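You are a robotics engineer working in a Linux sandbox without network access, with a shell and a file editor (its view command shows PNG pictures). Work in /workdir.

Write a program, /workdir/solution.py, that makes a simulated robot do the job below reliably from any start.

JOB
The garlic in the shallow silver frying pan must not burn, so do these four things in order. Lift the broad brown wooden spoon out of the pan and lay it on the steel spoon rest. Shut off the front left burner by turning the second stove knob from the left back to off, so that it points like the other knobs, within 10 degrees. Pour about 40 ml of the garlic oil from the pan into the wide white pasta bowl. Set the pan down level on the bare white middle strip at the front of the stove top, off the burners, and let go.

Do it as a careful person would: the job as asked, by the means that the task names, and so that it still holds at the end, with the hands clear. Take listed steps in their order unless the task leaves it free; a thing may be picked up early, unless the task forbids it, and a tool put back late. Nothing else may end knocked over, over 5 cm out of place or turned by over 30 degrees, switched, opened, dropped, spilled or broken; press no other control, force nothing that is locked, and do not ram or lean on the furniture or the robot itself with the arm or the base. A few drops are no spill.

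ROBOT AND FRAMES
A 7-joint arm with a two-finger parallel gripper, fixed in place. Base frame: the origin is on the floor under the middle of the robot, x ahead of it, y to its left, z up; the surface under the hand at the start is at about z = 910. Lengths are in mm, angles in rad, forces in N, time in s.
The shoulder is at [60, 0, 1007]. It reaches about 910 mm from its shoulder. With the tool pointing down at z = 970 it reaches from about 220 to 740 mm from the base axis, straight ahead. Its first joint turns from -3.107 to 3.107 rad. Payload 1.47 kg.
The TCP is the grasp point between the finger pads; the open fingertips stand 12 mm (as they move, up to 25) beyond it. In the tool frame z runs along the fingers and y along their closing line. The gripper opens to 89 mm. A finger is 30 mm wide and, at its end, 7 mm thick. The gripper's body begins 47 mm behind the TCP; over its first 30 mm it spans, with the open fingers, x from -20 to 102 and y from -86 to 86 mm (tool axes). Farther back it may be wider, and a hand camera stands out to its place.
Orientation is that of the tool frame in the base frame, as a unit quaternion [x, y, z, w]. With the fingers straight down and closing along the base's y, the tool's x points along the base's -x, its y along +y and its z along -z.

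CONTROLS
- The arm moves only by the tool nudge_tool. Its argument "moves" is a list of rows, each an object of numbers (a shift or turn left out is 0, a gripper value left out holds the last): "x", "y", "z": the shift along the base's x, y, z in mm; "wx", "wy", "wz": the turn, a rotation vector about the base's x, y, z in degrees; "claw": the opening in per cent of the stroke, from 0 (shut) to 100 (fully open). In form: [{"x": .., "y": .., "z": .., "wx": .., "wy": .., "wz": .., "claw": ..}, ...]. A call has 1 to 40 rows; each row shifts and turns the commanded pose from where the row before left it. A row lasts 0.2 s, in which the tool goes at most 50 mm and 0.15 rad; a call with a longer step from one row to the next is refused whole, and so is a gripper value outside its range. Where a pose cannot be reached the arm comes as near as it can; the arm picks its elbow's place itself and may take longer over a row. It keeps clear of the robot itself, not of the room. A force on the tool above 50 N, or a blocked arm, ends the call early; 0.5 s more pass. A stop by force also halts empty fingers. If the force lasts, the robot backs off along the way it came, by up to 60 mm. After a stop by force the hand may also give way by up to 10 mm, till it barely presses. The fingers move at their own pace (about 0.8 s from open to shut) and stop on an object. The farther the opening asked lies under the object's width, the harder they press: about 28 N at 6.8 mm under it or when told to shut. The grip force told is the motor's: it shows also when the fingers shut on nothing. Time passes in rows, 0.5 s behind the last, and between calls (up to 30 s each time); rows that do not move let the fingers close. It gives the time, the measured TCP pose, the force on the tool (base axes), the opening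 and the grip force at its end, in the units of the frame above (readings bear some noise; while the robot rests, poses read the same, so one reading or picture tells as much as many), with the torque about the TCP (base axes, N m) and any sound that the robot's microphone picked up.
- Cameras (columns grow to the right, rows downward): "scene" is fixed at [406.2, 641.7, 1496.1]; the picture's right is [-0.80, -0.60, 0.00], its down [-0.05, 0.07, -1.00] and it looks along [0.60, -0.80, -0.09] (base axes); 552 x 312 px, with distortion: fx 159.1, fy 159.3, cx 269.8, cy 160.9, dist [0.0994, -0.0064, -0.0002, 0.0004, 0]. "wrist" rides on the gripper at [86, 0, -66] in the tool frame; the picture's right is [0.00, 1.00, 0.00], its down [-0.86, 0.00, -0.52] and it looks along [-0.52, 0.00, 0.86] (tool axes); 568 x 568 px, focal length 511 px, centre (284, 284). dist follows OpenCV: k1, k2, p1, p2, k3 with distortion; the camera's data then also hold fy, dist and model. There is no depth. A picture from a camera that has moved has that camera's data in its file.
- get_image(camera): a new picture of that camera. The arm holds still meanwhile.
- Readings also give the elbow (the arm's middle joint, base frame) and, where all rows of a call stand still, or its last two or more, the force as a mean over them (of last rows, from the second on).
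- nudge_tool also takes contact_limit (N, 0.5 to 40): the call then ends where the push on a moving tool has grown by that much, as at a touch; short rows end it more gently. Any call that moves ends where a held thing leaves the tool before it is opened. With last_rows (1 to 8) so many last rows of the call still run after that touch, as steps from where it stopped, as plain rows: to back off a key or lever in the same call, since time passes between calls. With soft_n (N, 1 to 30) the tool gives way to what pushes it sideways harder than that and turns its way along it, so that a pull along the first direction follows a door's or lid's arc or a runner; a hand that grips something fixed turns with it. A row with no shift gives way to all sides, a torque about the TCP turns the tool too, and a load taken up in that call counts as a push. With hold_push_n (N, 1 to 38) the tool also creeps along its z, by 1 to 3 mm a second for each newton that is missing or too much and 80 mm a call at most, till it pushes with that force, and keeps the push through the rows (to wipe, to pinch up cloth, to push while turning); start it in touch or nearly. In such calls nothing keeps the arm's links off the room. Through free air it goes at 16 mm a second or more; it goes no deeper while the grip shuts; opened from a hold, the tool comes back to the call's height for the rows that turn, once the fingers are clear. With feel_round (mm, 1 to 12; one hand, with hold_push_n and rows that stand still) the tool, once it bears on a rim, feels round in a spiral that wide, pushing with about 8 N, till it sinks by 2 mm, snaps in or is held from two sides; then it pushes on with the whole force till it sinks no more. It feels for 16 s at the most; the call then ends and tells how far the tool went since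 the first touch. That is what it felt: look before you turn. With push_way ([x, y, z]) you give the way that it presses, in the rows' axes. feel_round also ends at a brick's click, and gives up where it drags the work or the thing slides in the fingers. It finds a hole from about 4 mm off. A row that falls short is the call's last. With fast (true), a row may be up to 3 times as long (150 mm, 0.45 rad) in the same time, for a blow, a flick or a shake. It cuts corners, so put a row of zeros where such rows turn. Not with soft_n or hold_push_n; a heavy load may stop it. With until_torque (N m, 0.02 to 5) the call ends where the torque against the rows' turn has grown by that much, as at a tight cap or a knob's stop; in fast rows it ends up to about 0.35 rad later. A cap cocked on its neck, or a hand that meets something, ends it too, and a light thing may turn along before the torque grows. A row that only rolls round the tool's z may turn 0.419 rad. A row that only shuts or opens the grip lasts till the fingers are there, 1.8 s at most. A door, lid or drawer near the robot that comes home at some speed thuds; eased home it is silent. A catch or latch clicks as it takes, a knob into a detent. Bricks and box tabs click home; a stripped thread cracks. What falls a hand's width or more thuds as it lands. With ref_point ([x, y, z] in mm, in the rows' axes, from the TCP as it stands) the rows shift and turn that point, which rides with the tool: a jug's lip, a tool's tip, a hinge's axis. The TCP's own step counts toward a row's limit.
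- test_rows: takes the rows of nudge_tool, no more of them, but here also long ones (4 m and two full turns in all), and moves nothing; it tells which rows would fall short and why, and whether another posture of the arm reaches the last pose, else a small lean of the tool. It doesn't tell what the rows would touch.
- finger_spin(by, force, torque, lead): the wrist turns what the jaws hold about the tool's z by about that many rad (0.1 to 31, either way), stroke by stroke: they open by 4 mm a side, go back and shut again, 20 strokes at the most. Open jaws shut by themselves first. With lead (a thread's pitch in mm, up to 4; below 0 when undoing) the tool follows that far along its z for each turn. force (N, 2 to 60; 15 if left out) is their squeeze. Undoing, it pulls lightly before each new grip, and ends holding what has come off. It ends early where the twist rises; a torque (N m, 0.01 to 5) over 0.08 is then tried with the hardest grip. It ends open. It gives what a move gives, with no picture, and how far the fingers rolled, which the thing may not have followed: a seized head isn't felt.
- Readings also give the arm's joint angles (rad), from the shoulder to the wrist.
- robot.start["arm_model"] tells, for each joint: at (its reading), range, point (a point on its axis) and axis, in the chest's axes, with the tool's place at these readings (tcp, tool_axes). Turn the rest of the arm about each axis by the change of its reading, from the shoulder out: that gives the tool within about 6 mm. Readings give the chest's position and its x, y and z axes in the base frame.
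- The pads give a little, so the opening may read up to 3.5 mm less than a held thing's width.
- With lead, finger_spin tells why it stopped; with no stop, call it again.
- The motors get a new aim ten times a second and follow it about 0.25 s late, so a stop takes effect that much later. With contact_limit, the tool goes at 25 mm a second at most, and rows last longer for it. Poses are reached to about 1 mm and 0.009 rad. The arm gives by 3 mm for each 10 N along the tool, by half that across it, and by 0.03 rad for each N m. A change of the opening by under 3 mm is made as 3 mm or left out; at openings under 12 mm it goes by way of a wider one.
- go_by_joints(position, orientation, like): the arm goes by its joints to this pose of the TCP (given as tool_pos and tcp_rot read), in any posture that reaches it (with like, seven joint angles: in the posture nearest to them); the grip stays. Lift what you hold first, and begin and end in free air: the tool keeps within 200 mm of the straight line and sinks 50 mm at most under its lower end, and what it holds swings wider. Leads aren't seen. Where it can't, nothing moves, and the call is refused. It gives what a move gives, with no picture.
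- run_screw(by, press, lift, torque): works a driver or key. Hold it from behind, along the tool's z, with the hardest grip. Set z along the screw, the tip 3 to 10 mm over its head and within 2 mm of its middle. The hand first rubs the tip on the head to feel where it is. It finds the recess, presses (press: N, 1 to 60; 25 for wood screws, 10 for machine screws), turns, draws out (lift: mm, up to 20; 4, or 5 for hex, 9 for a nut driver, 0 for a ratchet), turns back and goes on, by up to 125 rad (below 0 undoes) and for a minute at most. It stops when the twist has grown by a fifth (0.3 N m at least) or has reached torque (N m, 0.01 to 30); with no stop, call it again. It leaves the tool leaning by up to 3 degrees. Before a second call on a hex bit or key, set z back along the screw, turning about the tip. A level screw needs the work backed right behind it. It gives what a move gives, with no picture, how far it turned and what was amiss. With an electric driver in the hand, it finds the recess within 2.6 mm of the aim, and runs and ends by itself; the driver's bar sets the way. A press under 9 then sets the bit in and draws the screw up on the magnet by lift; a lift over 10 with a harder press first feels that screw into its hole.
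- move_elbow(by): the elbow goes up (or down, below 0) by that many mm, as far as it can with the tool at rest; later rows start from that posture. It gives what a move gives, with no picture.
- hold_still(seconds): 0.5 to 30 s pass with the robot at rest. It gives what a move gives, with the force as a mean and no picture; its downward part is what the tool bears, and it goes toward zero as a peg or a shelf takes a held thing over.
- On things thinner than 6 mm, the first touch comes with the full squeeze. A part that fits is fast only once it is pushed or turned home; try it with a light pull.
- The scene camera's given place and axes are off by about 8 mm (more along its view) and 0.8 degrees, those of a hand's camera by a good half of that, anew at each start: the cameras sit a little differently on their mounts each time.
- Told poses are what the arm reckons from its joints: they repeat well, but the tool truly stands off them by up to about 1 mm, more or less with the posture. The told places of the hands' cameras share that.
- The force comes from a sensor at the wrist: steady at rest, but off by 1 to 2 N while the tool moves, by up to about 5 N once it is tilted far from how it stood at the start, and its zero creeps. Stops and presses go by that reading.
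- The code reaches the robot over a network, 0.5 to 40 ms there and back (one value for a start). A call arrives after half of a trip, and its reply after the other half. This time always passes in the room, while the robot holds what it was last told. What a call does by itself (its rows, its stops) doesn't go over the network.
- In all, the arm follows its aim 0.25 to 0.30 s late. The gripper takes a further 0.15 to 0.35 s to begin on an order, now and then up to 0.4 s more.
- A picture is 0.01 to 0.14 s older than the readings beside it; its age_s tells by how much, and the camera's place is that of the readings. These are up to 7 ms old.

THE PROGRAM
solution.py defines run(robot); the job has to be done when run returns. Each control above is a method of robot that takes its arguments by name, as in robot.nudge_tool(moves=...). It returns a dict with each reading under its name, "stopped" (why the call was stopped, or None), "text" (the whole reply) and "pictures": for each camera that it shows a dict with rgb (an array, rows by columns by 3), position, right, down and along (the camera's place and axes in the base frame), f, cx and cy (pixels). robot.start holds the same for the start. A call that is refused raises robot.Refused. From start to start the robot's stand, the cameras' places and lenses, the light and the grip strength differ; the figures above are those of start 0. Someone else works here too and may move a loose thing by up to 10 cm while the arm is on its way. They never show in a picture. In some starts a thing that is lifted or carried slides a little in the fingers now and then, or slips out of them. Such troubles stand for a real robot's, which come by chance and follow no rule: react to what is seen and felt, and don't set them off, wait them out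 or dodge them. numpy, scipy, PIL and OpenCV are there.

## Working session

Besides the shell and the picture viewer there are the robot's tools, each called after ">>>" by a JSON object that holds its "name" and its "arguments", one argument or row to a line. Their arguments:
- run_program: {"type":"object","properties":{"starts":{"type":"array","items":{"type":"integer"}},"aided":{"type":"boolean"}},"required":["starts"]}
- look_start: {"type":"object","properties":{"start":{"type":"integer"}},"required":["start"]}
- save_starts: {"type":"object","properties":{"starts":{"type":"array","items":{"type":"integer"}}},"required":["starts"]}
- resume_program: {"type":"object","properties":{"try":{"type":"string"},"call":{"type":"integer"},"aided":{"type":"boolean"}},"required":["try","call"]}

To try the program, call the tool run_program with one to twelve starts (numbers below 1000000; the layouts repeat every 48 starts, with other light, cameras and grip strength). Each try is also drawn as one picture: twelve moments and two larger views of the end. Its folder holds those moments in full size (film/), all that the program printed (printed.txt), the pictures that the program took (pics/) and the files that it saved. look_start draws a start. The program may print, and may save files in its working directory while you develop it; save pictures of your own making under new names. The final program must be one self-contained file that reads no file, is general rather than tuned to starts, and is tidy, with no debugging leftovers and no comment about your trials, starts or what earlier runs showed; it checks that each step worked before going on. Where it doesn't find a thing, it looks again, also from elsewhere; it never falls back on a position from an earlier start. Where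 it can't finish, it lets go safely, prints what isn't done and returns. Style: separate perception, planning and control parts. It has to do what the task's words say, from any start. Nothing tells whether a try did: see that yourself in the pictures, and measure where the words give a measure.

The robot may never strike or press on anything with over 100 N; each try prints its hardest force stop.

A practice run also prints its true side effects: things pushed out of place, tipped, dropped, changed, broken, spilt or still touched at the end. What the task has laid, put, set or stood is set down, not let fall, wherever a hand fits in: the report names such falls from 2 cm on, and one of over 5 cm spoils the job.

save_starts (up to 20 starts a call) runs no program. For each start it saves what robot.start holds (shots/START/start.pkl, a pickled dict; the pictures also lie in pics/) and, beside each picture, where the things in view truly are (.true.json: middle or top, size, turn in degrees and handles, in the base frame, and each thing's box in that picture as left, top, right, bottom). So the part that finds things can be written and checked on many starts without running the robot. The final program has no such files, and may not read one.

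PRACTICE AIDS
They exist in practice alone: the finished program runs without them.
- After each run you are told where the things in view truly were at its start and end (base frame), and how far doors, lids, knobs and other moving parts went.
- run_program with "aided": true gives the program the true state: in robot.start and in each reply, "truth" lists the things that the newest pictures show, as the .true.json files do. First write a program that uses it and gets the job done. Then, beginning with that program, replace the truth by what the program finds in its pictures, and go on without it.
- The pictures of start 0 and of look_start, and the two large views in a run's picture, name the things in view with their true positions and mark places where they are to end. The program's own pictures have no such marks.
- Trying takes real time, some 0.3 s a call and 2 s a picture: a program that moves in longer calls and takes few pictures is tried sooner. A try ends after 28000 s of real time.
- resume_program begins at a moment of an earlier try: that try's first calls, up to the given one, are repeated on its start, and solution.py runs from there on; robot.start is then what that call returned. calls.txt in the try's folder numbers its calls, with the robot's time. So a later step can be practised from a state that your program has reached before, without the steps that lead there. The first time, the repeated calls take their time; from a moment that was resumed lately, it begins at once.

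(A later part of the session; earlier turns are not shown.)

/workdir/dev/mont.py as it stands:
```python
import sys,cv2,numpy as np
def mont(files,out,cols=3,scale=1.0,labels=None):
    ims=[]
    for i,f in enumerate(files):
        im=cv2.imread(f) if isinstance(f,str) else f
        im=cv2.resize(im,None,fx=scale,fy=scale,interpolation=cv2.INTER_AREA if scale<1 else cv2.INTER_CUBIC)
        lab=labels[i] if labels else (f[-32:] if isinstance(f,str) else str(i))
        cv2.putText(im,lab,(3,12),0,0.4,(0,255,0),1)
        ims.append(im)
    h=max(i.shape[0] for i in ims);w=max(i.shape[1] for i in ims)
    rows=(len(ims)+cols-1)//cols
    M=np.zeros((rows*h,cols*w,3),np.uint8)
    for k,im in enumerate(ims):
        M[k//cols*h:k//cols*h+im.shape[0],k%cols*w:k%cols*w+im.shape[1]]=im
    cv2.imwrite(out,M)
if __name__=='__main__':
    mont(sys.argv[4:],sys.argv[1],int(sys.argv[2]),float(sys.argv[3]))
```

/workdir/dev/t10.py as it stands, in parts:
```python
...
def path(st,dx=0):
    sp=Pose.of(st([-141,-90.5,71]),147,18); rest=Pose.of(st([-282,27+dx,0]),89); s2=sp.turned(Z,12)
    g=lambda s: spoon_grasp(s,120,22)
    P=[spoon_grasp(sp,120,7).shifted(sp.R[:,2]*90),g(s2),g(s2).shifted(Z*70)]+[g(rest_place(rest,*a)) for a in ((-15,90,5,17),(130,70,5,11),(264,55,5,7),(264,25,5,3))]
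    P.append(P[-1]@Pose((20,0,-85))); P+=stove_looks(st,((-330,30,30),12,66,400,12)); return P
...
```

```bash
cd /workdir; cat dev/h.py; echo ------; cat dev/t13.py; echo ------; cat dev/t22.py; echo -----; cat dev/t23.py; echo -----; cat dev/rec.py; ls runs | tail -70
```

```text
import sys,glob,pickle,time,os; sys.path.insert(0,'/workdir/dev')
from mont import mont
for f in sorted(glob.glob('/workdir/dev/src/*.py')): exec(compile(open(f).read(),f,'exec'))
np.set_printoptions(precision=1,suppress=True,linewidth=200)
class Run:
    def __init__(s,name,recal=False):
        s.name=name; s.dir=glob.glob(f'/workdir/runs/{name}*')[0]; s.rec=pickle.load(open(s.dir+'/rec.pkl','rb')); s.v=[]
        if recal or not os.path.exists(s.dir+'/seat.pkl'):
            seat=camera_seat([View(r['pic'],Pose(*r['tool']),r['w'],Pose()) for r in s.rec if r['tag'][:4] in('scan','surv')]); pickle.dump((seat.p,seat.R),open(s.dir+'/seat.pkl','wb'))
        s.seat=Pose(*pickle.load(open(s.dir+'/seat.pkl','rb'))); known={}
        for r in s.rec:
            v=View(r['pic'],Pose(*r['tool']),r['w'],s.seat); v.tag=r['tag']; v.r=r; known.update({t['name']:t for t in r.get('truth',[])}); v.T=dict(known); s.v.append(v)
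    def get(s,*tags): return [v for v in s.v if any(v.tag.startswith(t) for t in tags)]
def t_stove(v): return Pose.of(np.array(v.T['stove middle strip']['top'])+[0,128,0],90)
def t_pan(v):
    t=v.T['frying pan']; c=np.array(t['centre']); h=np.array(t['handles'][0])-c
    return Pose.of(c,t['yaw'],0 if t['tilt']==0 else np.degrees(np.arcsin(h[2]/np.linalg.norm(h)))-10.9).pinned(np.array([101.5,0,44]),c)
def t_spoon(v):
    t=v.T['wooden spoon']; return Pose.of(t['centre'],t['yaw'],t['tilt'])@Pose((0,-4.5,0))
def t_rest(v):
    t=v.T['spoon rest']; return Pose.of(np.array(t['centre'])*[1,1,0]+Z*914+heading(t['yaw']+180)*122,t['yaw']+180)
def t_bowl(v): return Pose(np.array(v.T['pasta bowl']['centre'])*[1,1,0]+Z*934)
def overlay(v,pts,s=1,crop=None,col=(255,255,0),px=None,gain=False):
    im=v.rgb[...,::-1]
    if gain: im=(255*np.sqrt(im/255)).astype(np.uint8)
    im=cv2.resize(im,None,fx=s,fy=s,interpolation=cv2.INTER_CUBIC)
    for P,c in ([(v.project(p)[0],col) for p in pts]+list(px or [])):
        for p in (P+0.5)*s:
            if np.abs(p).max()<5000: cv2.circle(im,(int(p[0]),int(p[1])),1 if s>1 else 0,c,-1)
    if crop: im=im[crop[1]*s:crop[3]*s,crop[0]*s:crop[2]*s]
    return im
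OLD=['044_start5','045_start2','045_start3','045_start7','045_start8','045_start9','045_start1']; NEW=[f'046_start{n}' for n in range(12,17)]
------
from h import *
from shape import *
Rs=[Run(n) for n in NEW+OLD[:6]]
def items(tags,f): return [(v,f(v)) for R in Rs for v in R.v if any(v.tag==t or (t[-1]=='*' and v.tag.startswith(t[:-1])) for t in tags)]
def ref(name,it,corners,rho=0,contrast=0,k=3,sp=5,**kw):
    O=Outline.along(corners,sp); P,r,s=freeform(it,O.points,O.tangents,rho,contrast=contrast,**kw)
    print(name,'rho %.1f sup %.2f'%(r,s),' '.join('(%.1f,%.1f,%.1f)'%tuple(p) for p in P[::k])); return P
if __name__=='__main__':
    it=items(('scan*','survey*','pan0','pan1','bowl'),t_stove)
    kw=dict(smooth=0.05,fixrho=True,k=12)
    ref('front',it,[(5,-375,0),(5,375,0)],0,-1,**dict(kw,k=30))
    ref('right',it,[(0,381,0),(-330,381,0)],0,-1,**kw)
    ref('left',it,[(-330,-381,0),(0,-381,0)],0,-1,**kw)
    ref('gr',it,[(-480,112,0),(-60,112,0)],0,1,**kw)
    ref('gl',it,[(-60,-112,0),(-480,-112,0)],0,1,**kw)
    ref('grf',it,[(-50,120,0),(-50,320,0)],0,1,**kw)
    ref('glf',it,[(-50,-320,0),(-50,-120,0)],0,1,**kw)
    it=items(('scan*','survey*'),t_rest)
    st=[(12,39,26),(40,39,28),(80,38,26),(120,44,21),(140,54,20),(160,58,20),(185,59,20),(210,51,20),(230,36,20),(241,15,20),(243,0,20)]
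    ref('restR',it,[(-s,w,z) for s,w,z in st],0,1,sig=(4,8)); ref('restL',it,[(-s,-w,z) for s,w,z in st[::-1]],0,1,sig=(4,8))
    ref('curl',it,[(-15,-36,16),(-15,36,16)],15,1,smooth=0.05,sig=(6,6))
    it=items(('scan*','survey*','prespoon'),t_spoon)
    ref('spoonR',it,[(-150,-20,0),(-120,-28,0),(-90,-26,0),(-60,-16,0),(-30,-9,0),(0,-9,0),(140,-10.5,0)],1,0,sig=(5,6),reach=(8,5,3,2))
    ref('spoonL',it,[(140,10.5,0),(0,9,0),(-30,9,0),(-60,22,0),(-90,37,0),(-120,40,0),(-145,28,0)],1,0,sig=(5,6),reach=(8,5,3,2))
    ref('butt',it,[(143,-10,0),(150,-6,0),(152.5,0,0),(150,6,0),(143,10,0)],1,0,sig=(5,6),sp=2,k=2,smooth=1)
------
from h import *
import json
from PIL import Image
def old(run,k):
    f=glob.glob(f'/workdir/runs/{run}*/pics/{k:03d}_wrist.png')[0]; j=json.load(open(f[:-3]+'json')); j['rgb']=np.array(Image.open(f).convert('RGB'))
    told=Pose(j['position'],np.column_stack([j[k] for k in ('right','down','along')])); return View(j,told@CAMERA_MOUNT.inverse(),38,Pose())
if __name__=='__main__':
  for r in ('034','035','036','037'): print(r,sorted(os.path.basename(f)[:3] for f in glob.glob(f'/workdir/runs/{r}*/pics/*wrist.png')))
  V=[old('034',k) for k in (77,100,122)]+Run('046_start13').get('bowl1')+Run('046_start15').get('bowl1')+Run('046_start16').get('bowl1')[1:]
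  mont([v.rgb[30:380,60:340,::-1].copy() for v in V],'/tmp/m.png',4,1.6)
-----
from t22 import *
np.set_printoptions(precision=2)
def rimfit(v,b): 
    b=search([v],BOWL,b,24,4); return fit([v],BOWL,b,(6,6,6,1,1,0),(4,3,2,2),Z*45)
def ringfit(v,b,arc,k=1.5,h0=9.,r0=54.):
    "level along the line r=r0+k(h-h0)"
    far=np.degrees(np.arctan2(*((b.p-v.camera.p)@b.R)[1::-1])); h=h0
    for reach in (10,5,3,2):
        O=Outline.ring(r0+k*(h-h0),h,2,far-arc,far+arc,contrast=1); g,w,e=edge_gaps(v,O,b,reach); 
        rad=O.points[v.shows(O.seen_from(v,b)[0])]*[1,1,0]; rad/=np.linalg.norm(rad,axis=1)[:,None]; s=(e[:,:3]*(k*rad+Z)).sum(1); d=g/s; h+=np.median(d[w>0.5]) if (w>.5).sum()>5 else 0
    return h,d,w
if __name__=='__main__':
  b0=Pose((62,-469,934))
  for (r,k),ml in zip((('034',100),('034',122),('035',123),('035',146),('036',124),('036',146),('037',124),('037',146)),(21,31,31,44,31,51,31,64)):
    v=old(r,k); b=rimfit(v,b0); h,d,w=ringfit(v,b,75); print(r,k,ml,'h %.2f'%h,b.p-b0.p,'%.2f'%b.lean,[round(float(np.median(c)),2) for c in np.array_split(d,5)])
  for n in NEW+OLD[:6]:
    R=Run(n); out=[]
    for v in R.get('bowl1'):
        b=rimfit(v,t_bowl(v)); h,d,w=ringfit(v,b,75); out.append('%.2f'%h)
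    for v in R.get('end'):
        b=rimfit(v,t_bowl(v)); h,d,w=ringfit(v,b,180); out.append('top %.2f(%.2f)'%(h,np.median(abs(d))))
    print(n,*out,[round(t_pan(v).pitch,1) for v in R.get('pour')])
-----
import pickle,glob,cv2,numpy as np,sys
sys.path.insert(0,'/workdir/dev')
from mont import mont
def load(run): return pickle.load(open(glob.glob(f'/workdir/runs/{run}*/rec.pkl')[0],'rb'))
if __name__=='__main__':
    R=load(sys.argv[1]); a,b=int(sys.argv[2]),int(sys.argv[3])
    mont([r['pic']['rgb'][...,::-1].copy() for r in R[a:b]],'/tmp/m.png',int(sys.argv[4]),float(sys.argv[5]),[f"{a+i} {r['tag']} t={r['t']}" for i,r in enumerate(R[a:b])])
002_start1
005_start0
006_start0
007_start0
008_start0
009_start0
010_start0
011_start0
012_start0
013_start0
014_start0
015_start0
016_start0
017_start0
018_start0
019_start0
020_start0
021_start0
022_start0
023_start0
024_start0
025_start0
026_start0
027_start0
028_start0
029_start3
030_start0
030_start3
031_start1
031_start10
031_start11
031_start2
031_start4
031_start5
031_start6
031_start7
031_start8
031_start9
032_start0
033_start0
034_start0
035_start0
036_start0
037_start0
038_start0
039_start0
040_start2
040_start5
040_start8
041_start5
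042_start5
043_start5
044_start5
045_start1
045_start2
045_start3
045_start7
045_start8
045_start9
046_start12
046_start13
046_start14
046_start15
046_start16
```

```bash
cd /workdir; cat dev/t20.py; ls runs/046_start13 runs/046_start13/*; cat runs/046_start13/printed.txt; cat runs/046_start13/calls.txt | head -120
```

```text
from h import *
def err(p,t):
    if p is None: return 'None %s'%(LOG[-1:],)
    s,r=t.step_to(p); return '%s %.1f/%.1f %.2f'%(s@t.R,*(r@t.R)[1:],LOG[-1][0])
def tm(f,*a):
    t=time.process_time(); r=f(*a); T.append('%.1f'%(time.process_time()-t)); return r
for n in (sys.argv[1:] or NEW+OLD[:6]):
    R=Run(n); T=[]; S=R.get('scan','survey'); v=S[-1]; st=t_stove(v)
    raw=[View(w.picture,w.tool,89,Pose()) for w in S[:2]]
    s0=tm(find_stove,raw); print(n,'stove0',err(s0,st),end=' ')
    s1=tm(refine_stove,S,s0 or st); print('stove',err(s1,st),end=' ')
    print('  rest',err(tm(find_rest,S[2:],s1),t_rest(v)),' pan',err(tm(find_pan,S[2:],934),t_pan(v)),' spoon',err(tm(find_spoon,S[2:],s1),t_spoon(v)))
    V=R.get('pan0','pan1')+[w for w in R.v if w.tag=='bowl']
    print('  pan2',err(tm(find_pan,V,934),t_pan(V[0])),' bowl',err(tm(find_bowl,V,Pose(s1(BOWL_BURNER))),t_bowl(v)),' bowl0',err(tm(find_bowl,R.get('bowl0'),Pose(s1(BOWL_BURNER))),t_bowl(v)))
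    K=tm(find_knobs,R.get('knobs'),s1); print('  knobs',[st.inverse()(k)[1:].round().tolist() for k in K],LOG[-1],end=' ')
    k=tm(find_knob,R.get('knob1'),s1,K[1] if len(K)>1 else st([0,-204,-76])); print(err(k,knob_frame(st,st([0,-204,-76]),90)),round(knob_angle(k),1),end=' ')
    k=tm(find_knob,R.get('knob3'),s1,k.p); print(k and round(knob_angle(k),1),'%.2f'%LOG[-1][0],*T)
runs/046_start13/calls.txt
runs/046_start13/film.png
runs/046_start13/printed.txt
runs/046_start13/rec.pkl
runs/046_start13/seat.pkl
runs/046_start13/solution.py

runs/046_start13:
calls.txt
film
film.png
pics
printed.txt
rec.pkl
seat.pkl
solution.py

runs/046_start13/film:
00_0s.png
01_13s.png
02_32s.png
03_44s.png
04_60s.png
05_70s.png
06_88s.png
07_100s.png
08_116s.png
09_132s.png
10_157s.png
11_166s.png

runs/046_start13/pics:
000_scene.json
000_scene.png
000_wrist.json
000_wrist.png
002_wrist.json
002_wrist.png
005_wrist.json
005_wrist.png
007_wrist.json
007_wrist.png
009_wrist.json
009_wrist.png
012_wrist.json
012_wrist.png
014_wrist.json
014_wrist.png
016_wrist.json
016_wrist.png
019_wrist.json
019_wrist.png
026_wrist.json
026_wrist.png
028_wrist.json
028_wrist.png
031_wrist.json
031_wrist.png
033_wrist.json
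033_wrist.png
039_wrist.json
039_wrist.png
042_wrist.json
042_wrist.png
044_wrist.json
044_wrist.png
046_wrist.json
046_wrist.png
049_wrist.json
049_wrist.png
057_wrist.json
057_wrist.png
061_wrist.json
061_wrist.png
064_wrist.json
064_wrist.png
066_wrist.json
066_wrist.png
069_wrist.json
069_wrist.png
072_wrist.json
072_wrist.png
077_wrist.json
077_wrist.png
079_wrist.json
079_wrist.png
082_wrist.json
082_wrist.png
085_wrist.json
085_wrist.png
088_wrist.json
088_wrist.png
093_wrist.json
093_wrist.png
097_wrist.json
097_wrist.png
100_wrist.json
100_wrist.png
105_wrist.json
105_wrist.png
109_wrist.json
109_wrist.png
111_wrist.json
111_wrist.png
114_wrist.json
114_wrist.png
121_wrist.json
121_wrist.png
125_wrist.json
125_wrist.png
128_wrist.json
128_wrist.png
spoon False False 21.6 27.4 [ 1. -4. -1.] 155 [ 3.  0. -1.] 159
slide [0.6 0.1]
laid True [-394.   36.   30.] [-394.   36.   30.] 94 end [-242.   46.   38.] 42.2
knob 9.6 -0.0 59.9
pan False 35.6 27.8 [ 1.6 -2.1 -9.2] -2.6
pour 35.5 35.1 35.6
pour 39 38.6 34.3
low [-106.   -1.    3.] 34.8
end [-107.   -2.   -1.] 122 0 161.3
1 4.1 s go_by_joints
2 4.1 s get_image
3 6.3 s nudge_tool
4 6.4 s get_image
5 8.4 s nudge_tool
6 8.4 s get_image
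7 10.2 s nudge_tool
8 10.3 s get_image
9 12.7 s nudge_tool
10 12.7 s get_image
11 14.9 s nudge_tool
12 14.9 s get_image
13 16.9 s nudge_tool
14 17.0 s get_image
15 18.8 s nudge_tool
16 18.8 s get_image
17 20.4 s nudge_tool
18 22.0 s nudge_tool
19 23.6 s nudge_tool
20 25.2 s nudge_tool
21 26.4 s nudge_tool
22 26.4 s get_image
23 28.4 s nudge_tool
24 28.4 s get_image
25 31.8 s nudge_tool
26 31.9 s get_image
27 35.6 s nudge_tool
28 35.6 s get_image
29 37.5 s nudge_tool
30 39.0 s nudge_tool
31 40.4 s nudge_tool
32 42.2 s nudge_tool
33 42.2 s get_image
34 44.2 s nudge_tool
35 44.3 s get_image
36 47.0 s go_by_joints
37 47.1 s get_image
38 49.1 s nudge_tool
39 49.1 s get_image
40 51.1 s nudge_tool
41 51.1 s get_image
42 52.5 s nudge_tool
43 54.5 s nudge_tool
44 55.7 s nudge_tool
45 59.9 s nudge_tool
46 61.3 s nudge_tool
47 62.9 s nudge_tool
48 62.9 s get_image
49 65.3 s nudge_tool
50 68.6 s go_by_joints
51 68.6 s get_image
52 70.4 s nudge_tool
53 70.4 s get_image
54 72.2 s nudge_tool
55 72.3 s get_image
56 74.0 s go_by_joints
57 75.3 s nudge_tool
58 75.4 s get_image
59 77.0 s nudge_tool
60 77.0 s get_image
61 78.2 s nudge_tool
62 80.6 s nudge_tool
63 82.6 s nudge_tool
64 82.6 s get_image
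65 84.6 s nudge_tool
66 84.6 s get_image
67 87.6 s nudge_tool
68 87.7 s get_image
69 93.1 s nudge_tool
70 93.1 s get_image
71 100.2 s nudge_tool
72 100.2 s get_image
73 102.7 s nudge_tool
74 104.2 s nudge_tool
75 107.8 s hold_still
76 107.8 s get_image
77 115.6 s nudge_tool
78 117.2 s hold_still
79 117.2 s get_image
80 124.0 s nudge_tool
81 124.0 s get_image
82 127.2 s nudge_tool
83 128.8 s nudge_tool
84 132.4 s hold_still
85 132.4 s get_image
86 140.4 s nudge_tool
87 141.9 s hold_still
88 142.0 s get_image
89 145.0 s nudge_tool
90 145.0 s get_image
91 148.8 s nudge_tool
92 148.8 s get_image
93 150.7 s nudge_tool
94 152.0 s nudge_tool
95 153.3 s nudge_tool
96 155.1 s nudge_tool
97 156.7 s nudge_tool
98 156.8 s get_image
99 159.2 s nudge_tool
100 161.3 s nudge_tool
101 164.1 s nudge_tool
102 164.2 s get_image
103 166.2 s nudge_tool
104 166.2 s get_image
```

```bash
cd /workdir; python3 dev/rec.py 046_start13 0 20 5 0.6; cp /tmp/m.png /tmp/m1.png; python3 dev/rec.py 046_start13 20 42 5 0.6; cp /tmp/m.png /tmp/m2.png
```

```text
(no output)
```

View /tmp/m1.png

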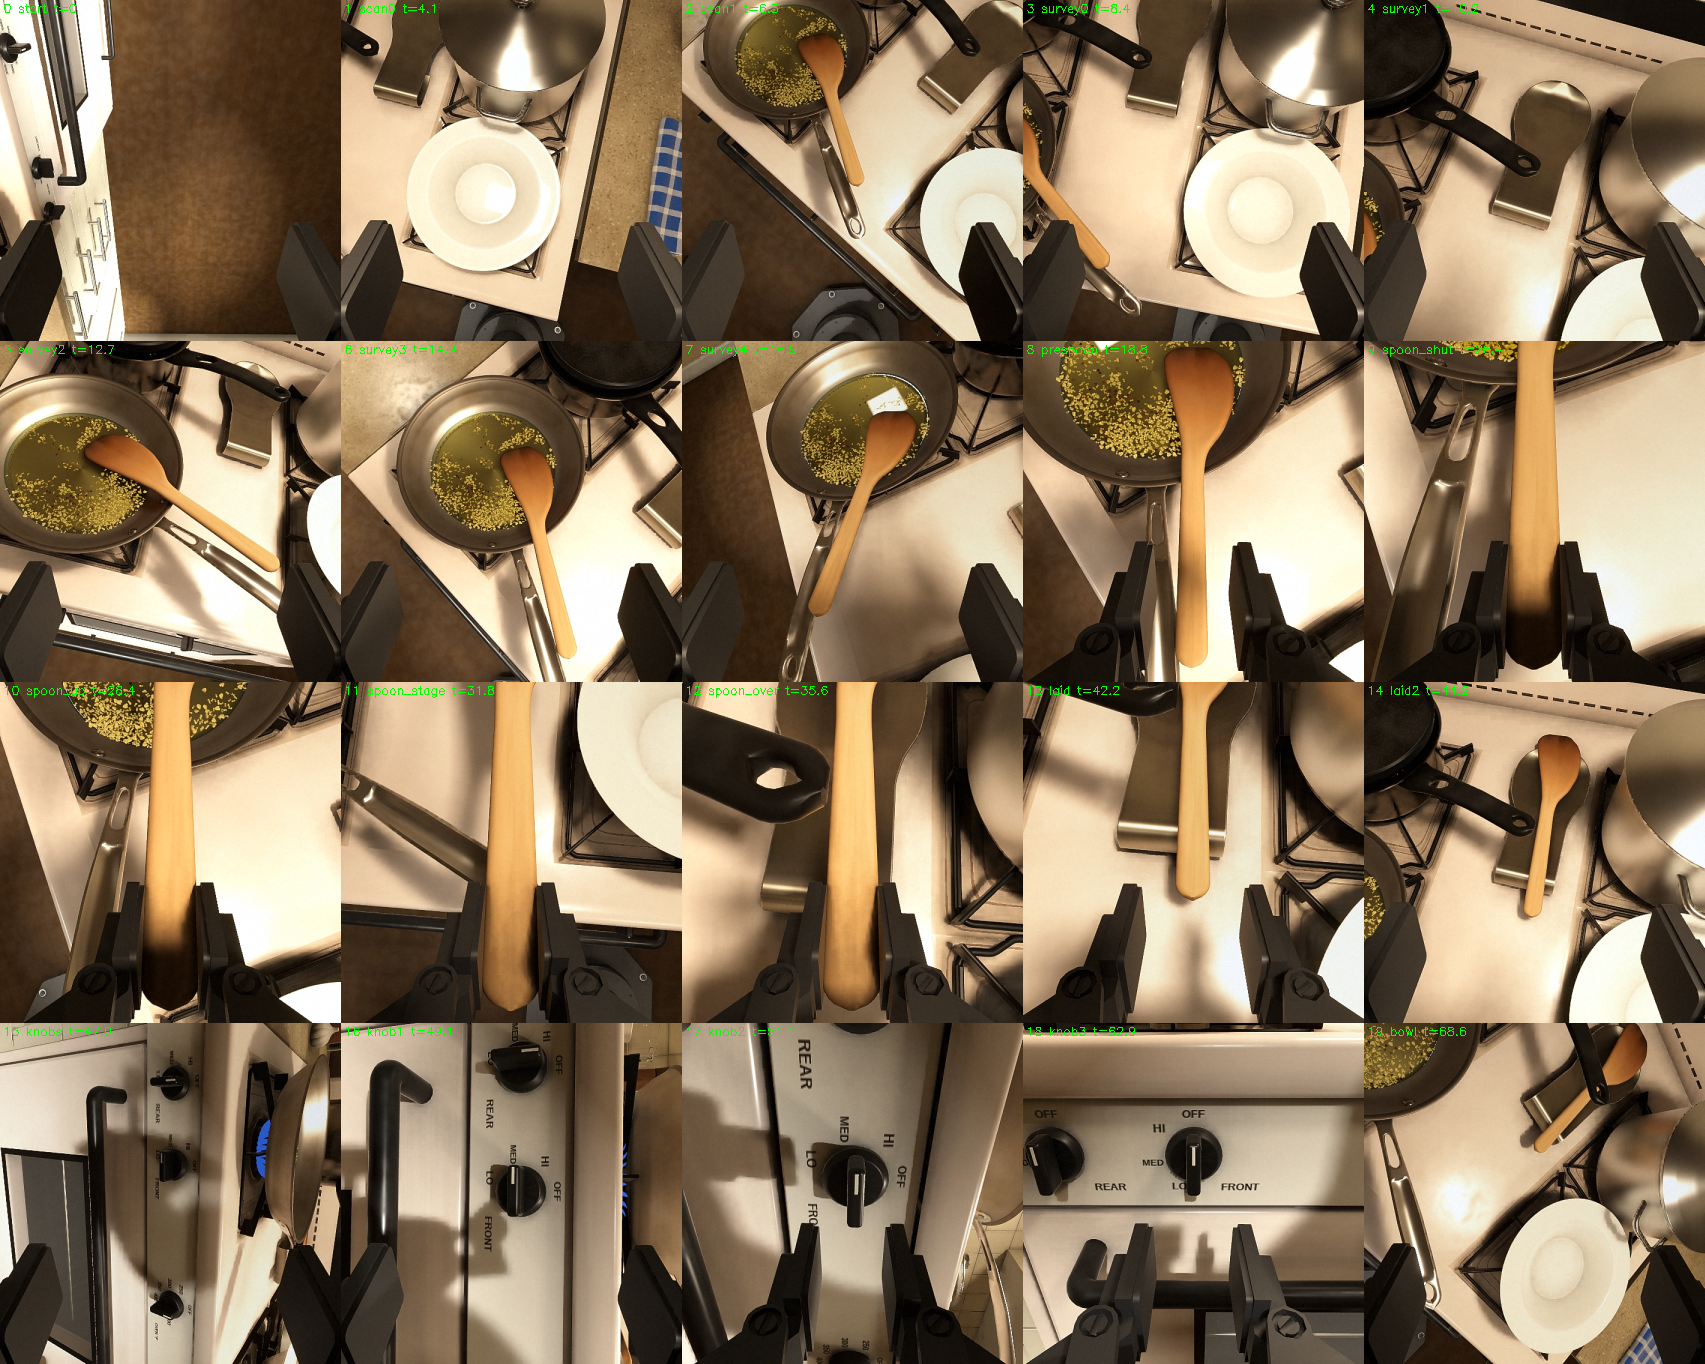

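View /tmp/m2.png

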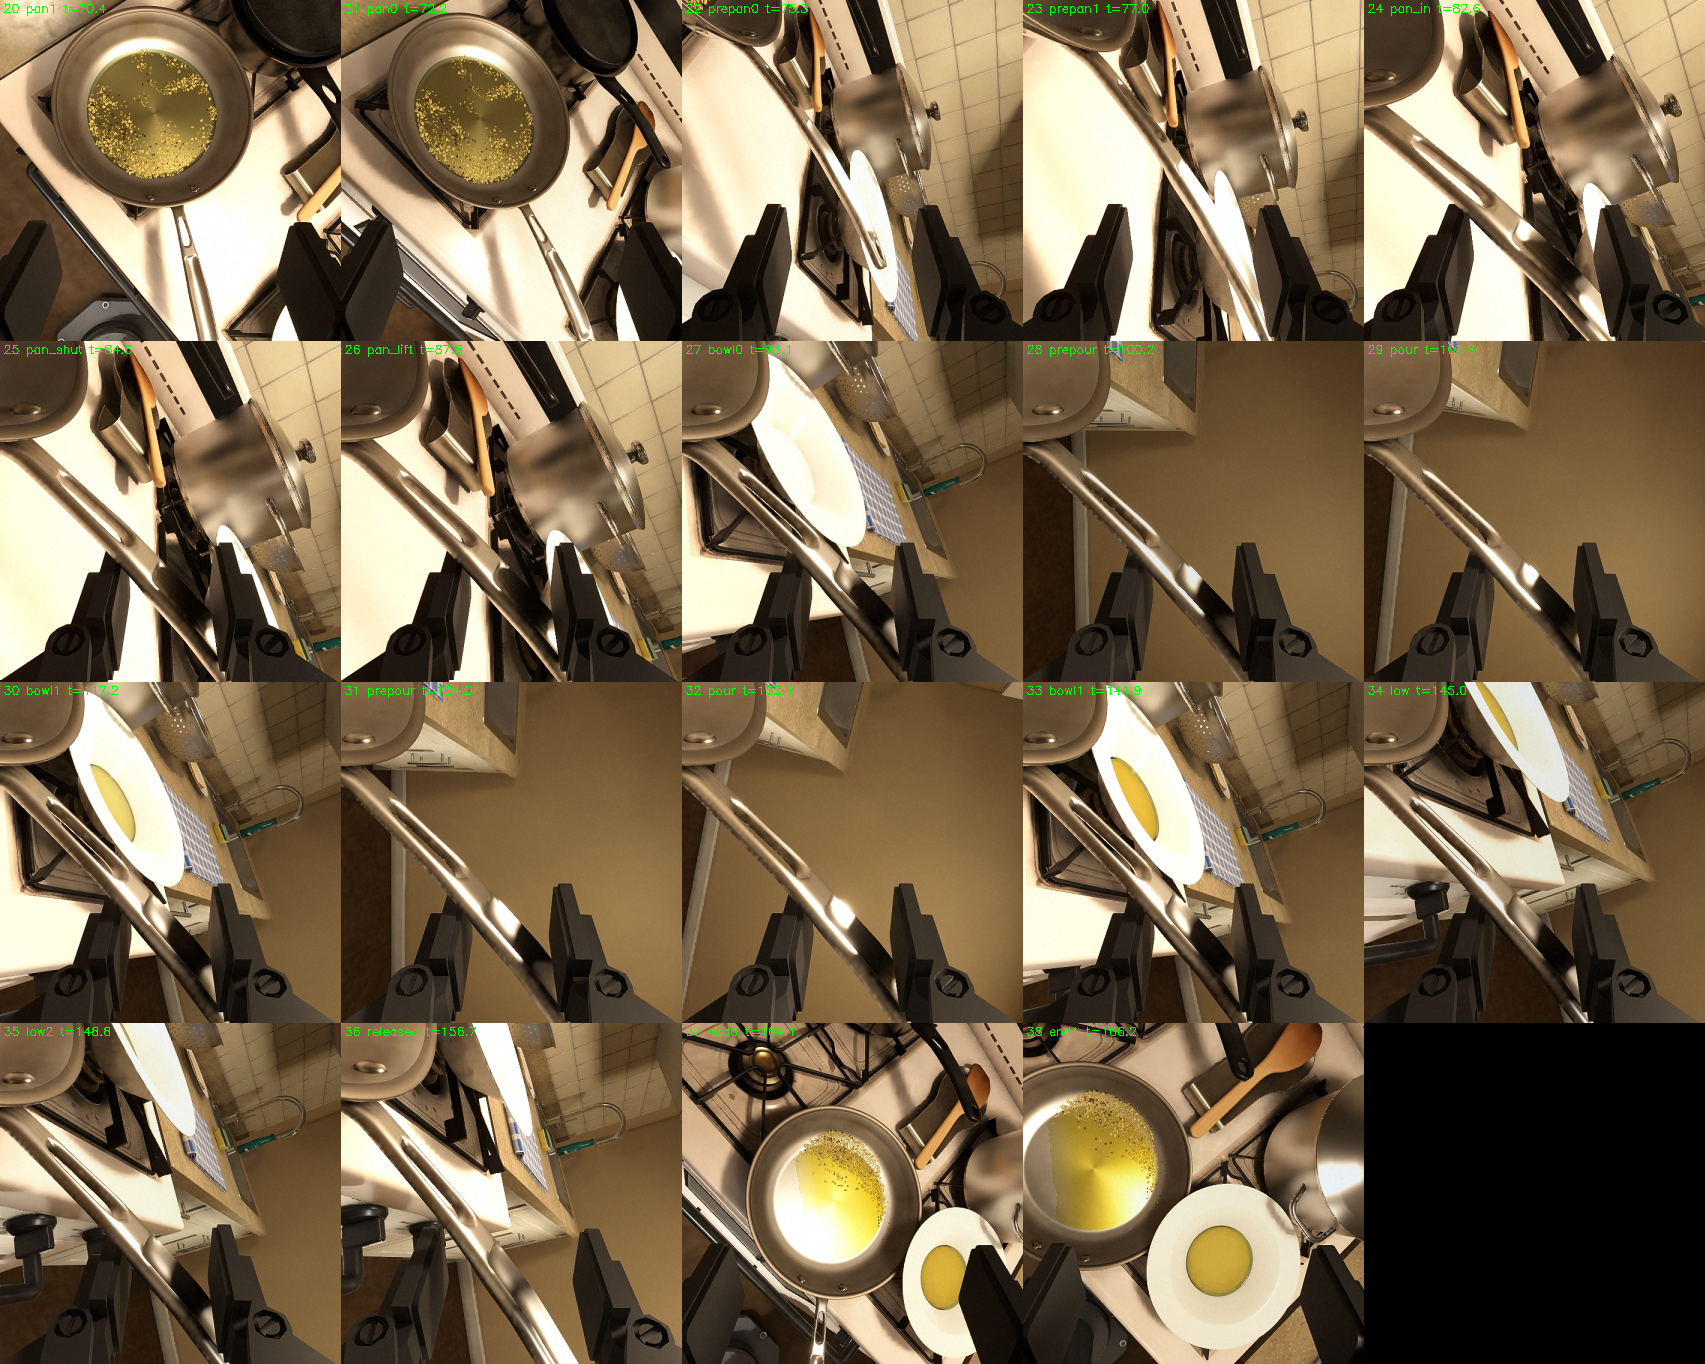

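```bash
cd /workdir; cat solution.py; cat > solution.py <<'E'
import sys; sys.path.insert(0,'/workdir/dev')
import collect
def run(robot): collect.run(robot,(),True)
E
```

```text
import sys; sys.path.insert(0,'/workdir/dev')
import collect
def run(robot): collect.run(robot,(35.5,39))
```

>>> {"name": "run_program", "arguments": {
  "starts": [12,13,14,15,16],
  "aided": true
}}

```text
start 12: the program ran to its end; ended at 121 s after 50 calls; force stops 0; side effects: frying pan tipped; spilled 71 ml or g; frying pan is still touched; something was spilt; picture: runs/047_start12/film.png
truly, at the start (base frame, mm): wooden spoon middle [419.0, -452.0, 985.0], turned 147.0 degrees; spoon rest middle [302.0, -711.0, 930.0], turned -91.0 degrees; front left burner knob middle [535.0, -303.0, 838.0], turned to 90.0 degrees (shut 0.0, open 165.0); frying pan middle [458.0, -429.0, 978.0], turned 152.0 degrees; pasta bowl middle [112.0, -469.0, 956.0], turned 180.0 degrees; stove middle strip top [331.0, -435.0, 914.0], turned 180.0 degrees; burner grate middle [112.0, -473.0, 922.0], turned 180.0 degrees; stock pot lid middle [112.0, -699.0, 1094.0], turned -90.0 degrees; front right burner knob middle [131.0, -303.0, 838.0], turned to 0.0 degrees (shut 0.0, open 165.0); oven knob middle [333.0, -303.0, 838.0], turned to 0.0 degrees (shut 0.0, open 265.0); stock pot middle [112.0, -699.0, 1003.0], turned -90.0 degrees
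truly, at the end (base frame, mm): spoon rest middle [302.0, -711.0, 930.0], turned -91.0 degrees; front left burner knob middle [535.0, -303.0, 838.0], turned to -0.0 degrees (shut 0.0, open 165.0); frying pan middle [359.0, -394.0, 1197.0], turned 97.0 degrees; pasta bowl middle [112.0, -469.0, 956.0], turned 180.0 degrees
truly, parts that move: front left burner knob turns from 0 (shut) to 165 (open) degrees: 90 at the start, -0 to 90.3 on the way, -0 at the end; front right burner knob turns from 0 (shut) to 165 (open) degrees: 0 at the start, 0 to 0 on the way, 0 at the end; oven knob turns from 0 (shut) to 265 (open) degrees: 0 at the start, 0 to 0 on the way, 0 at the end; back left burner knob turns from 0 (shut) to 165 (open) degrees: 0 at the start, 0 to 0 on the way, 0 at the end; oven door turns from 0 (shut) to 88 (open) degrees: -0 at the start, -0 to -0 on the way, -0 at the end
spoon False False 21.8 27.8 [ 0. -4. -1.] 155 [ 2. -1. -1.] 159
slide [0.9 0.2]
laid True [-395.   36.   30.] [-395.   37.   30.] 94 end [-243.   47.   38.] 41.9
knob 9.5 -0.0 60.3
pan False 36.4 27.5 [  2.4  -0.2 -10.7] -3.3

start 13: the program ran to its end; ended at 113 s after 50 calls; force stops 0; side effects: frying pan tipped; spilled 60 ml or g; frying pan is still touched; something was spilt; picture: runs/047_start13/film.png
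truly, at the start (base frame, mm): wooden spoon middle [469.0, -502.0, 985.0], turned 147.0 degrees; spoon rest middle [352.0, -761.0, 930.0], turned -91.0 degrees; front left burner knob middle [585.0, -353.0, 838.0], turned to 90.0 degrees (shut 0.0, open 165.0); frying pan middle [508.0, -479.0, 978.0], turned 152.0 degrees; pasta bowl middle [162.0, -519.0, 956.0], turned 180.0 degrees; stove middle strip top [381.0, -485.0, 914.0], turned 180.0 degrees
truly, at the end (base frame, mm): front left burner knob middle [585.0, -353.0, 838.0], turned to -0.0 degrees (shut 0.0, open 165.0); frying pan middle [400.0, -387.0, 1163.0], turned 98.0 degrees; pasta bowl middle [162.0, -519.0, 956.0], turned 180.0 degrees; oven knob middle [383.0, -353.0, 838.0], turned to 0.0 degrees (shut 0.0, open 265.0); burner grate middle [600.0, -523.0, 922.0], turned 180.0 degrees
truly, parts that move: front left burner knob turns from 0 (shut) to 165 (open) degrees: 90 at the start, -0 to 90.6 on the way, -0 at the end; hood light knob turns from 0 (shut) to 90 (open) degrees: 90 at the start, 90 to 90 on the way, 90 at the end; oven knob turns from 0 (shut) to 265 (open) degrees: 0 at the start, 0 to 0 on the way, 0 at the end; back left burner knob turns from 0 (shut) to 165 (open) degrees: 0 at the start, 0 to 0 on the way, 0 at the end; front right burner knob turns from 0 (shut) to 165 (open) degrees: 0 at the start, 0 to 0 on the way, 0 at the end; back right burner knob turns from 0 (shut) to 165 (open) degrees: 0 at the start, 0 to 0 on the way, 0 at the end; oven door turns from 0 (shut) to 88 (open) degrees: -0 at the start, -0 to -0 on the way, -0 at the end
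spoon False False 21.6 28.1 [ 0. -5. -1.] 155 [ 3.  0. -1.] 159
slide [1.6 0.3]
laid True [-393.   37.   30.] [-393.   37.   30.] 94 end [-241.   47.   38.] 41.6
knob 9.6 -0.0 59.2
pan False 35.6 27.3 [ 1.5 -2.1 -9.6] -2.6

start 14: the program ran to its end; ended at 113 s after 50 calls; force stops 0; side effects: frying pan tipped; spilled 67 ml or g; frying pan is still touched; something was spilt; picture: runs/047_start14/film.png
truly, at the start (base frame, mm): wooden spoon middle [419.0, -502.0, 985.0], turned 147.0 degrees; spoon rest middle [302.0, -761.0, 930.0], turned -91.0 degrees; front left burner knob middle [535.0, -353.0, 838.0], turned to 90.0 degrees (shut 0.0, open 165.0); frying pan middle [458.0, -479.0, 978.0], turned 152.0 degrees; pasta bowl middle [112.0, -519.0, 956.0], turned 180.0 degrees; stove middle strip top [331.0, -485.0, 914.0], turned 180.0 degrees; oven knob middle [333.0, -353.0, 838.0], turned to 0.0 degrees (shut 0.0, open 265.0); front right burner knob middle [131.0, -353.0, 838.0], turned to 0.0 degrees (shut 0.0, open 165.0); burner grate middle [112.0, -523.0, 922.0], turned 180.0 degrees; back right burner knob middle [31.0, -353.0, 838.0], turned to 0.0 degrees (shut 0.0, open 165.0)
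truly, at the end (base frame, mm): front left burner knob middle [535.0, -353.0, 838.0], turned to -0.0 degrees (shut 0.0, open 165.0); frying pan middle [356.0, -419.0, 1187.0], turned 97.0 degrees; pasta bowl middle [112.0, -519.0, 956.0], turned 180.0 degrees; burner grate middle [550.0, -523.0, 922.0], turned 180.0 degrees
truly, parts that move: front left burner knob turns from 0 (shut) to 165 (open) degrees: 90 at the start, -0 to 90.3 on the way, -0 at the end; oven knob turns from 0 (shut) to 265 (open) degrees: 0 at the start, 0 to 0 on the way, 0 at the end; front right burner knob turns from 0 (shut) to 165 (open) degrees: 0 at the start, 0 to 0 on the way, 0 at the end; back right burner knob turns from 0 (shut) to 165 (open) degrees: 0 at the start, 0 to 0 on the way, 0 at the end; hood light knob turns from 0 (shut) to 90 (open) degrees: 90 at the start, 90 to 90 on the way, 90 at the end; back left burner knob turns from 0 (shut) to 165 (open) degrees: 0 at the start, 0 to 0 on the way, 0 at the end; oven door turns from 0 (shut) to 88 (open) degrees: -0 at the start, -0 to -0 on the way, -0 at the end
spoon False False 21.8 28.0 [ 0. -5. -1.] 155 [ 3. -1. -1.] 159
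slide [0.4 0.5]
laid True [-394.   38.   30.] [-394.   38.   30.] 94 end [-242.   48.   38.] 40.9
knob 9.6 -0.0 57.6
pan False 35.8 27.7 [  0.1  -0.4 -10.1] -2.9

start 15: the program ran to its end; ended at 118 s after 50 calls; force stops 0; side effects: frying pan tipped; spilled 76 ml or g; frying pan is still touched; something was spilt; picture: runs/047_start15/film.png
truly, at the start (base frame, mm): wooden spoon middle [369.0, -452.0, 985.0], turned 147.0 degrees; spoon rest middle [252.0, -711.0, 930.0], turned -91.0 degrees; front left burner knob middle [485.0, -303.0, 838.0], turned to 90.0 degrees (shut 0.0, open 165.0); frying pan middle [408.0, -429.0, 978.0], turned 152.0 degrees; pasta bowl middle [62.0, -469.0, 956.0], turned 180.0 degrees; stove middle strip top [281.0, -435.0, 914.0], turned 180.0 degrees; burner grate middle [500.0, -473.0, 922.0], turned 180.0 degrees; oven knob middle [283.0, -303.0, 838.0], turned to 0.0 degrees (shut 0.0, open 265.0)
truly, at the end (base frame, mm): front left burner knob middle [485.0, -303.0, 838.0], turned to -0.0 degrees (shut 0.0, open 165.0); frying pan middle [313.0, -414.0, 1206.0], turned 96.0 degrees; pasta bowl middle [62.0, -469.0, 956.0], turned 180.0 degrees; hood light knob middle [50.0, -421.0, 1655.0], turned to 90.0 degrees (shut 0.0, open 90.0)
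truly, parts that move: front left burner knob turns from 0 (shut) to 165 (open) degrees: 90 at the start, -0 to 90 on the way, -0 at the end; oven knob turns from 0 (shut) to 265 (open) degrees: 0 at the start, 0 to 0 on the way, 0 at the end; hood light knob turns from 0 (shut) to 90 (open) degrees: 90 at the start, 90 to 90 on the way, 90 at the end; back left burner knob turns from 0 (shut) to 165 (open) degrees: 0 at the start, 0 to 0 on the way, 0 at the end; front right burner knob turns from 0 (shut) to 165 (open) degrees: 0 at the start, 0 to 0 on the way, 0 at the end; back right burner knob turns from 0 (shut) to 165 (open) degrees: 0 at the start, 0 to 0 on the way, 0 at the end; oven door turns from 0 (shut) to 88 (open) degrees: -0 at the start, -0 to -0 on the way, -0 at the end
spoon False False 21.6 27.9 [ 0. -4. -1.] 156 [ 3. -1. -1.] 159
slide [1.4 0.1]
laid True [-396.   38.   30.] [-396.   39.   30.] 94 end [-244.   49.   38.] 41.2
knob 9.6 -0.0 58.9
pan False 35.9 26.9 [-1.2  1.3 -9.7] -2.6

start 16: the program ran to its end; ended at 113 s after 50 calls; force stops 0; side effects: frying pan tipped; spilled 71 ml or g; frying pan is still touched; something was spilt; picture: runs/047_start16/film.png
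truly, at the start (base frame, mm): wooden spoon middle [369.0, -552.0, 985.0], turned 147.0 degrees; spoon rest middle [252.0, -811.0, 930.0], turned -91.0 degrees; front left burner knob middle [485.0, -403.0, 838.0], turned to 90.0 degrees (shut 0.0, open 165.0); frying pan middle [408.0, -529.0, 978.0], turned 152.0 degrees; pasta bowl middle [62.0, -569.0, 956.0], turned 180.0 degrees; stove middle strip top [281.0, -535.0, 914.0], turned 180.0 degrees; oven knob middle [283.0, -403.0, 838.0], turned to 0.0 degrees (shut 0.0, open 265.0); burner grate middle [62.0, -573.0, 922.0], turned 180.0 degrees; front right burner knob middle [81.0, -403.0, 838.0], turned to 0.0 degrees (shut 0.0, open 165.0)
truly, at the end (base frame, mm): front left burner knob middle [485.0, -403.0, 838.0], turned to -0.0 degrees (shut 0.0, open 165.0); frying pan middle [306.0, -480.0, 1191.0], turned 96.0 degrees; pasta bowl middle [62.0, -569.0, 956.0], turned 180.0 degrees; burner grate middle [500.0, -573.0, 922.0], turned 180.0 degrees
truly, parts that move: front left burner knob turns from 0 (shut) to 165 (open) degrees: 90 at the start, -0 to 90 on the way, -0 at the end; oven knob turns from 0 (shut) to 265 (open) degrees: 0 at the start, 0 to 0 on the way, 0 at the end; front right burner knob turns from 0 (shut) to 165 (open) degrees: 0 at the start, 0 to 0 on the way, 0 at the end; hood light knob turns from 0 (shut) to 90 (open) degrees: 90 at the start, 90 to 90 on the way, 90 at the end; back left burner knob turns from 0 (shut) to 165 (open) degrees: 0 at the start, 0 to 0 on the way, 0 at the end; back right burner knob turns from 0 (shut) to 165 (open) degrees: 0 at the start, 0 to 0 on the way, 0 at the end; oven door turns from 0 (shut) to 88 (open) degrees: -0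 at the start, -0 to -0 on the way, -0 at the end
spoon False False 21.7 23.4 [ 0. -5.  0.] 155 [ 3.  0. -1.] 159
slide [1.4 0.2]
laid True [-394.   38.   30.] [-394.   38.   30.] 94 end [-242.   48.   38.] 40.1
knob 9.6 -0.0 57.1
pan False 36.9 23.4 [-0.3  0.3 -9.5] -2.2
```

```bash
cd /workdir; cat solution.py; ls runs | tail -6; cd dev; python3 t23.py
```

```text
import sys; sys.path.insert(0,'/workdir/dev')
import collect
def run(robot): collect.run(robot,(),True)
046_start16
047_start12
047_start13
047_start14
047_start15
047_start16
034 100 21 h 8.56 [0.29 1.   0.59] 0.72 [-0.4, 0.03, 0.19, 0.09, -0.13]
034 122 31 h 9.61 [-0.44  0.73  0.38] 0.71 [-0.43, 0.04, 0.2, 0.12, -0.12]
035 123 31 h 9.60 [-1.13  0.57  0.56] 0.68 [-0.47, 0.01, 0.16, 0.12, -0.06]
035 146 44 h 10.85 [-1.08  0.88  0.25] 0.65 [-0.63, -0.01, 0.18, 0.12, -0.11]
036 124 31 h 8.31 [-0.4   0.83  0.39] 0.75 [-0.48, 0.01, 0.41, 0.2, -0.15]
036 146 51 h 10.27 [-0.34  0.9   0.31] 0.74 [-0.8, 0.02, 0.26, 0.09, -0.32]
037 124 31 h 8.31 [-0.4   0.83  0.39] 0.75 [-0.48, 0.01, 0.41, 0.2, -0.15]
037 146 64 h 11.37 [-1.44  0.73  0.25] 0.62 [-0.85, -0.01, 0.23, 0.13, -0.25]
046_start12 8.19 9.90 top 7.66(1.00) top 8.27(0.39) [np.float64(35.3), np.float64(38.4)]
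046_start13 8.04 10.41 top 8.04(0.84) top 8.60(0.33) [np.float64(35.1), np.float64(38.6)]
046_start14 8.21 10.34 top 7.97(0.98) top 8.54(0.34) [np.float64(35.3), np.float64(38.5)]
046_start15 5.78 10.23 top 7.88(1.00) top 8.39(0.35) [np.float64(35.0), np.float64(38.9)]
046_start16 5.93 10.20 top 8.59(0.94) top 8.38(0.36) [np.float64(35.3), np.float64(38.6)]
044_start5 7.98 10.05 top 9.53(0.43) top 8.33(0.17) [np.float64(35.6), np.float64(38.6)]
045_start2 8.26 10.01 top 8.46(0.67) top 8.37(0.15) [np.float64(35.6), np.float64(38.9)]
045_start3 5.65 9.66 top 8.14(0.57) top 8.02(0.09) [np.float64(35.0), np.float64(37.4)]
045_start7 5.63 9.98 top 8.50(0.63) top 8.42(0.19) [np.float64(35.6), np.float64(38.6)]
045_start8 8.36 10.30 top 8.59(0.63) top 8.45(0.12) [np.float64(35.6), np.float64(39.1)]
045_start9 5.80 9.83 top 8.21(0.55) top 8.24(0.11) [np.float64(34.8), np.float64(37.2)]
```

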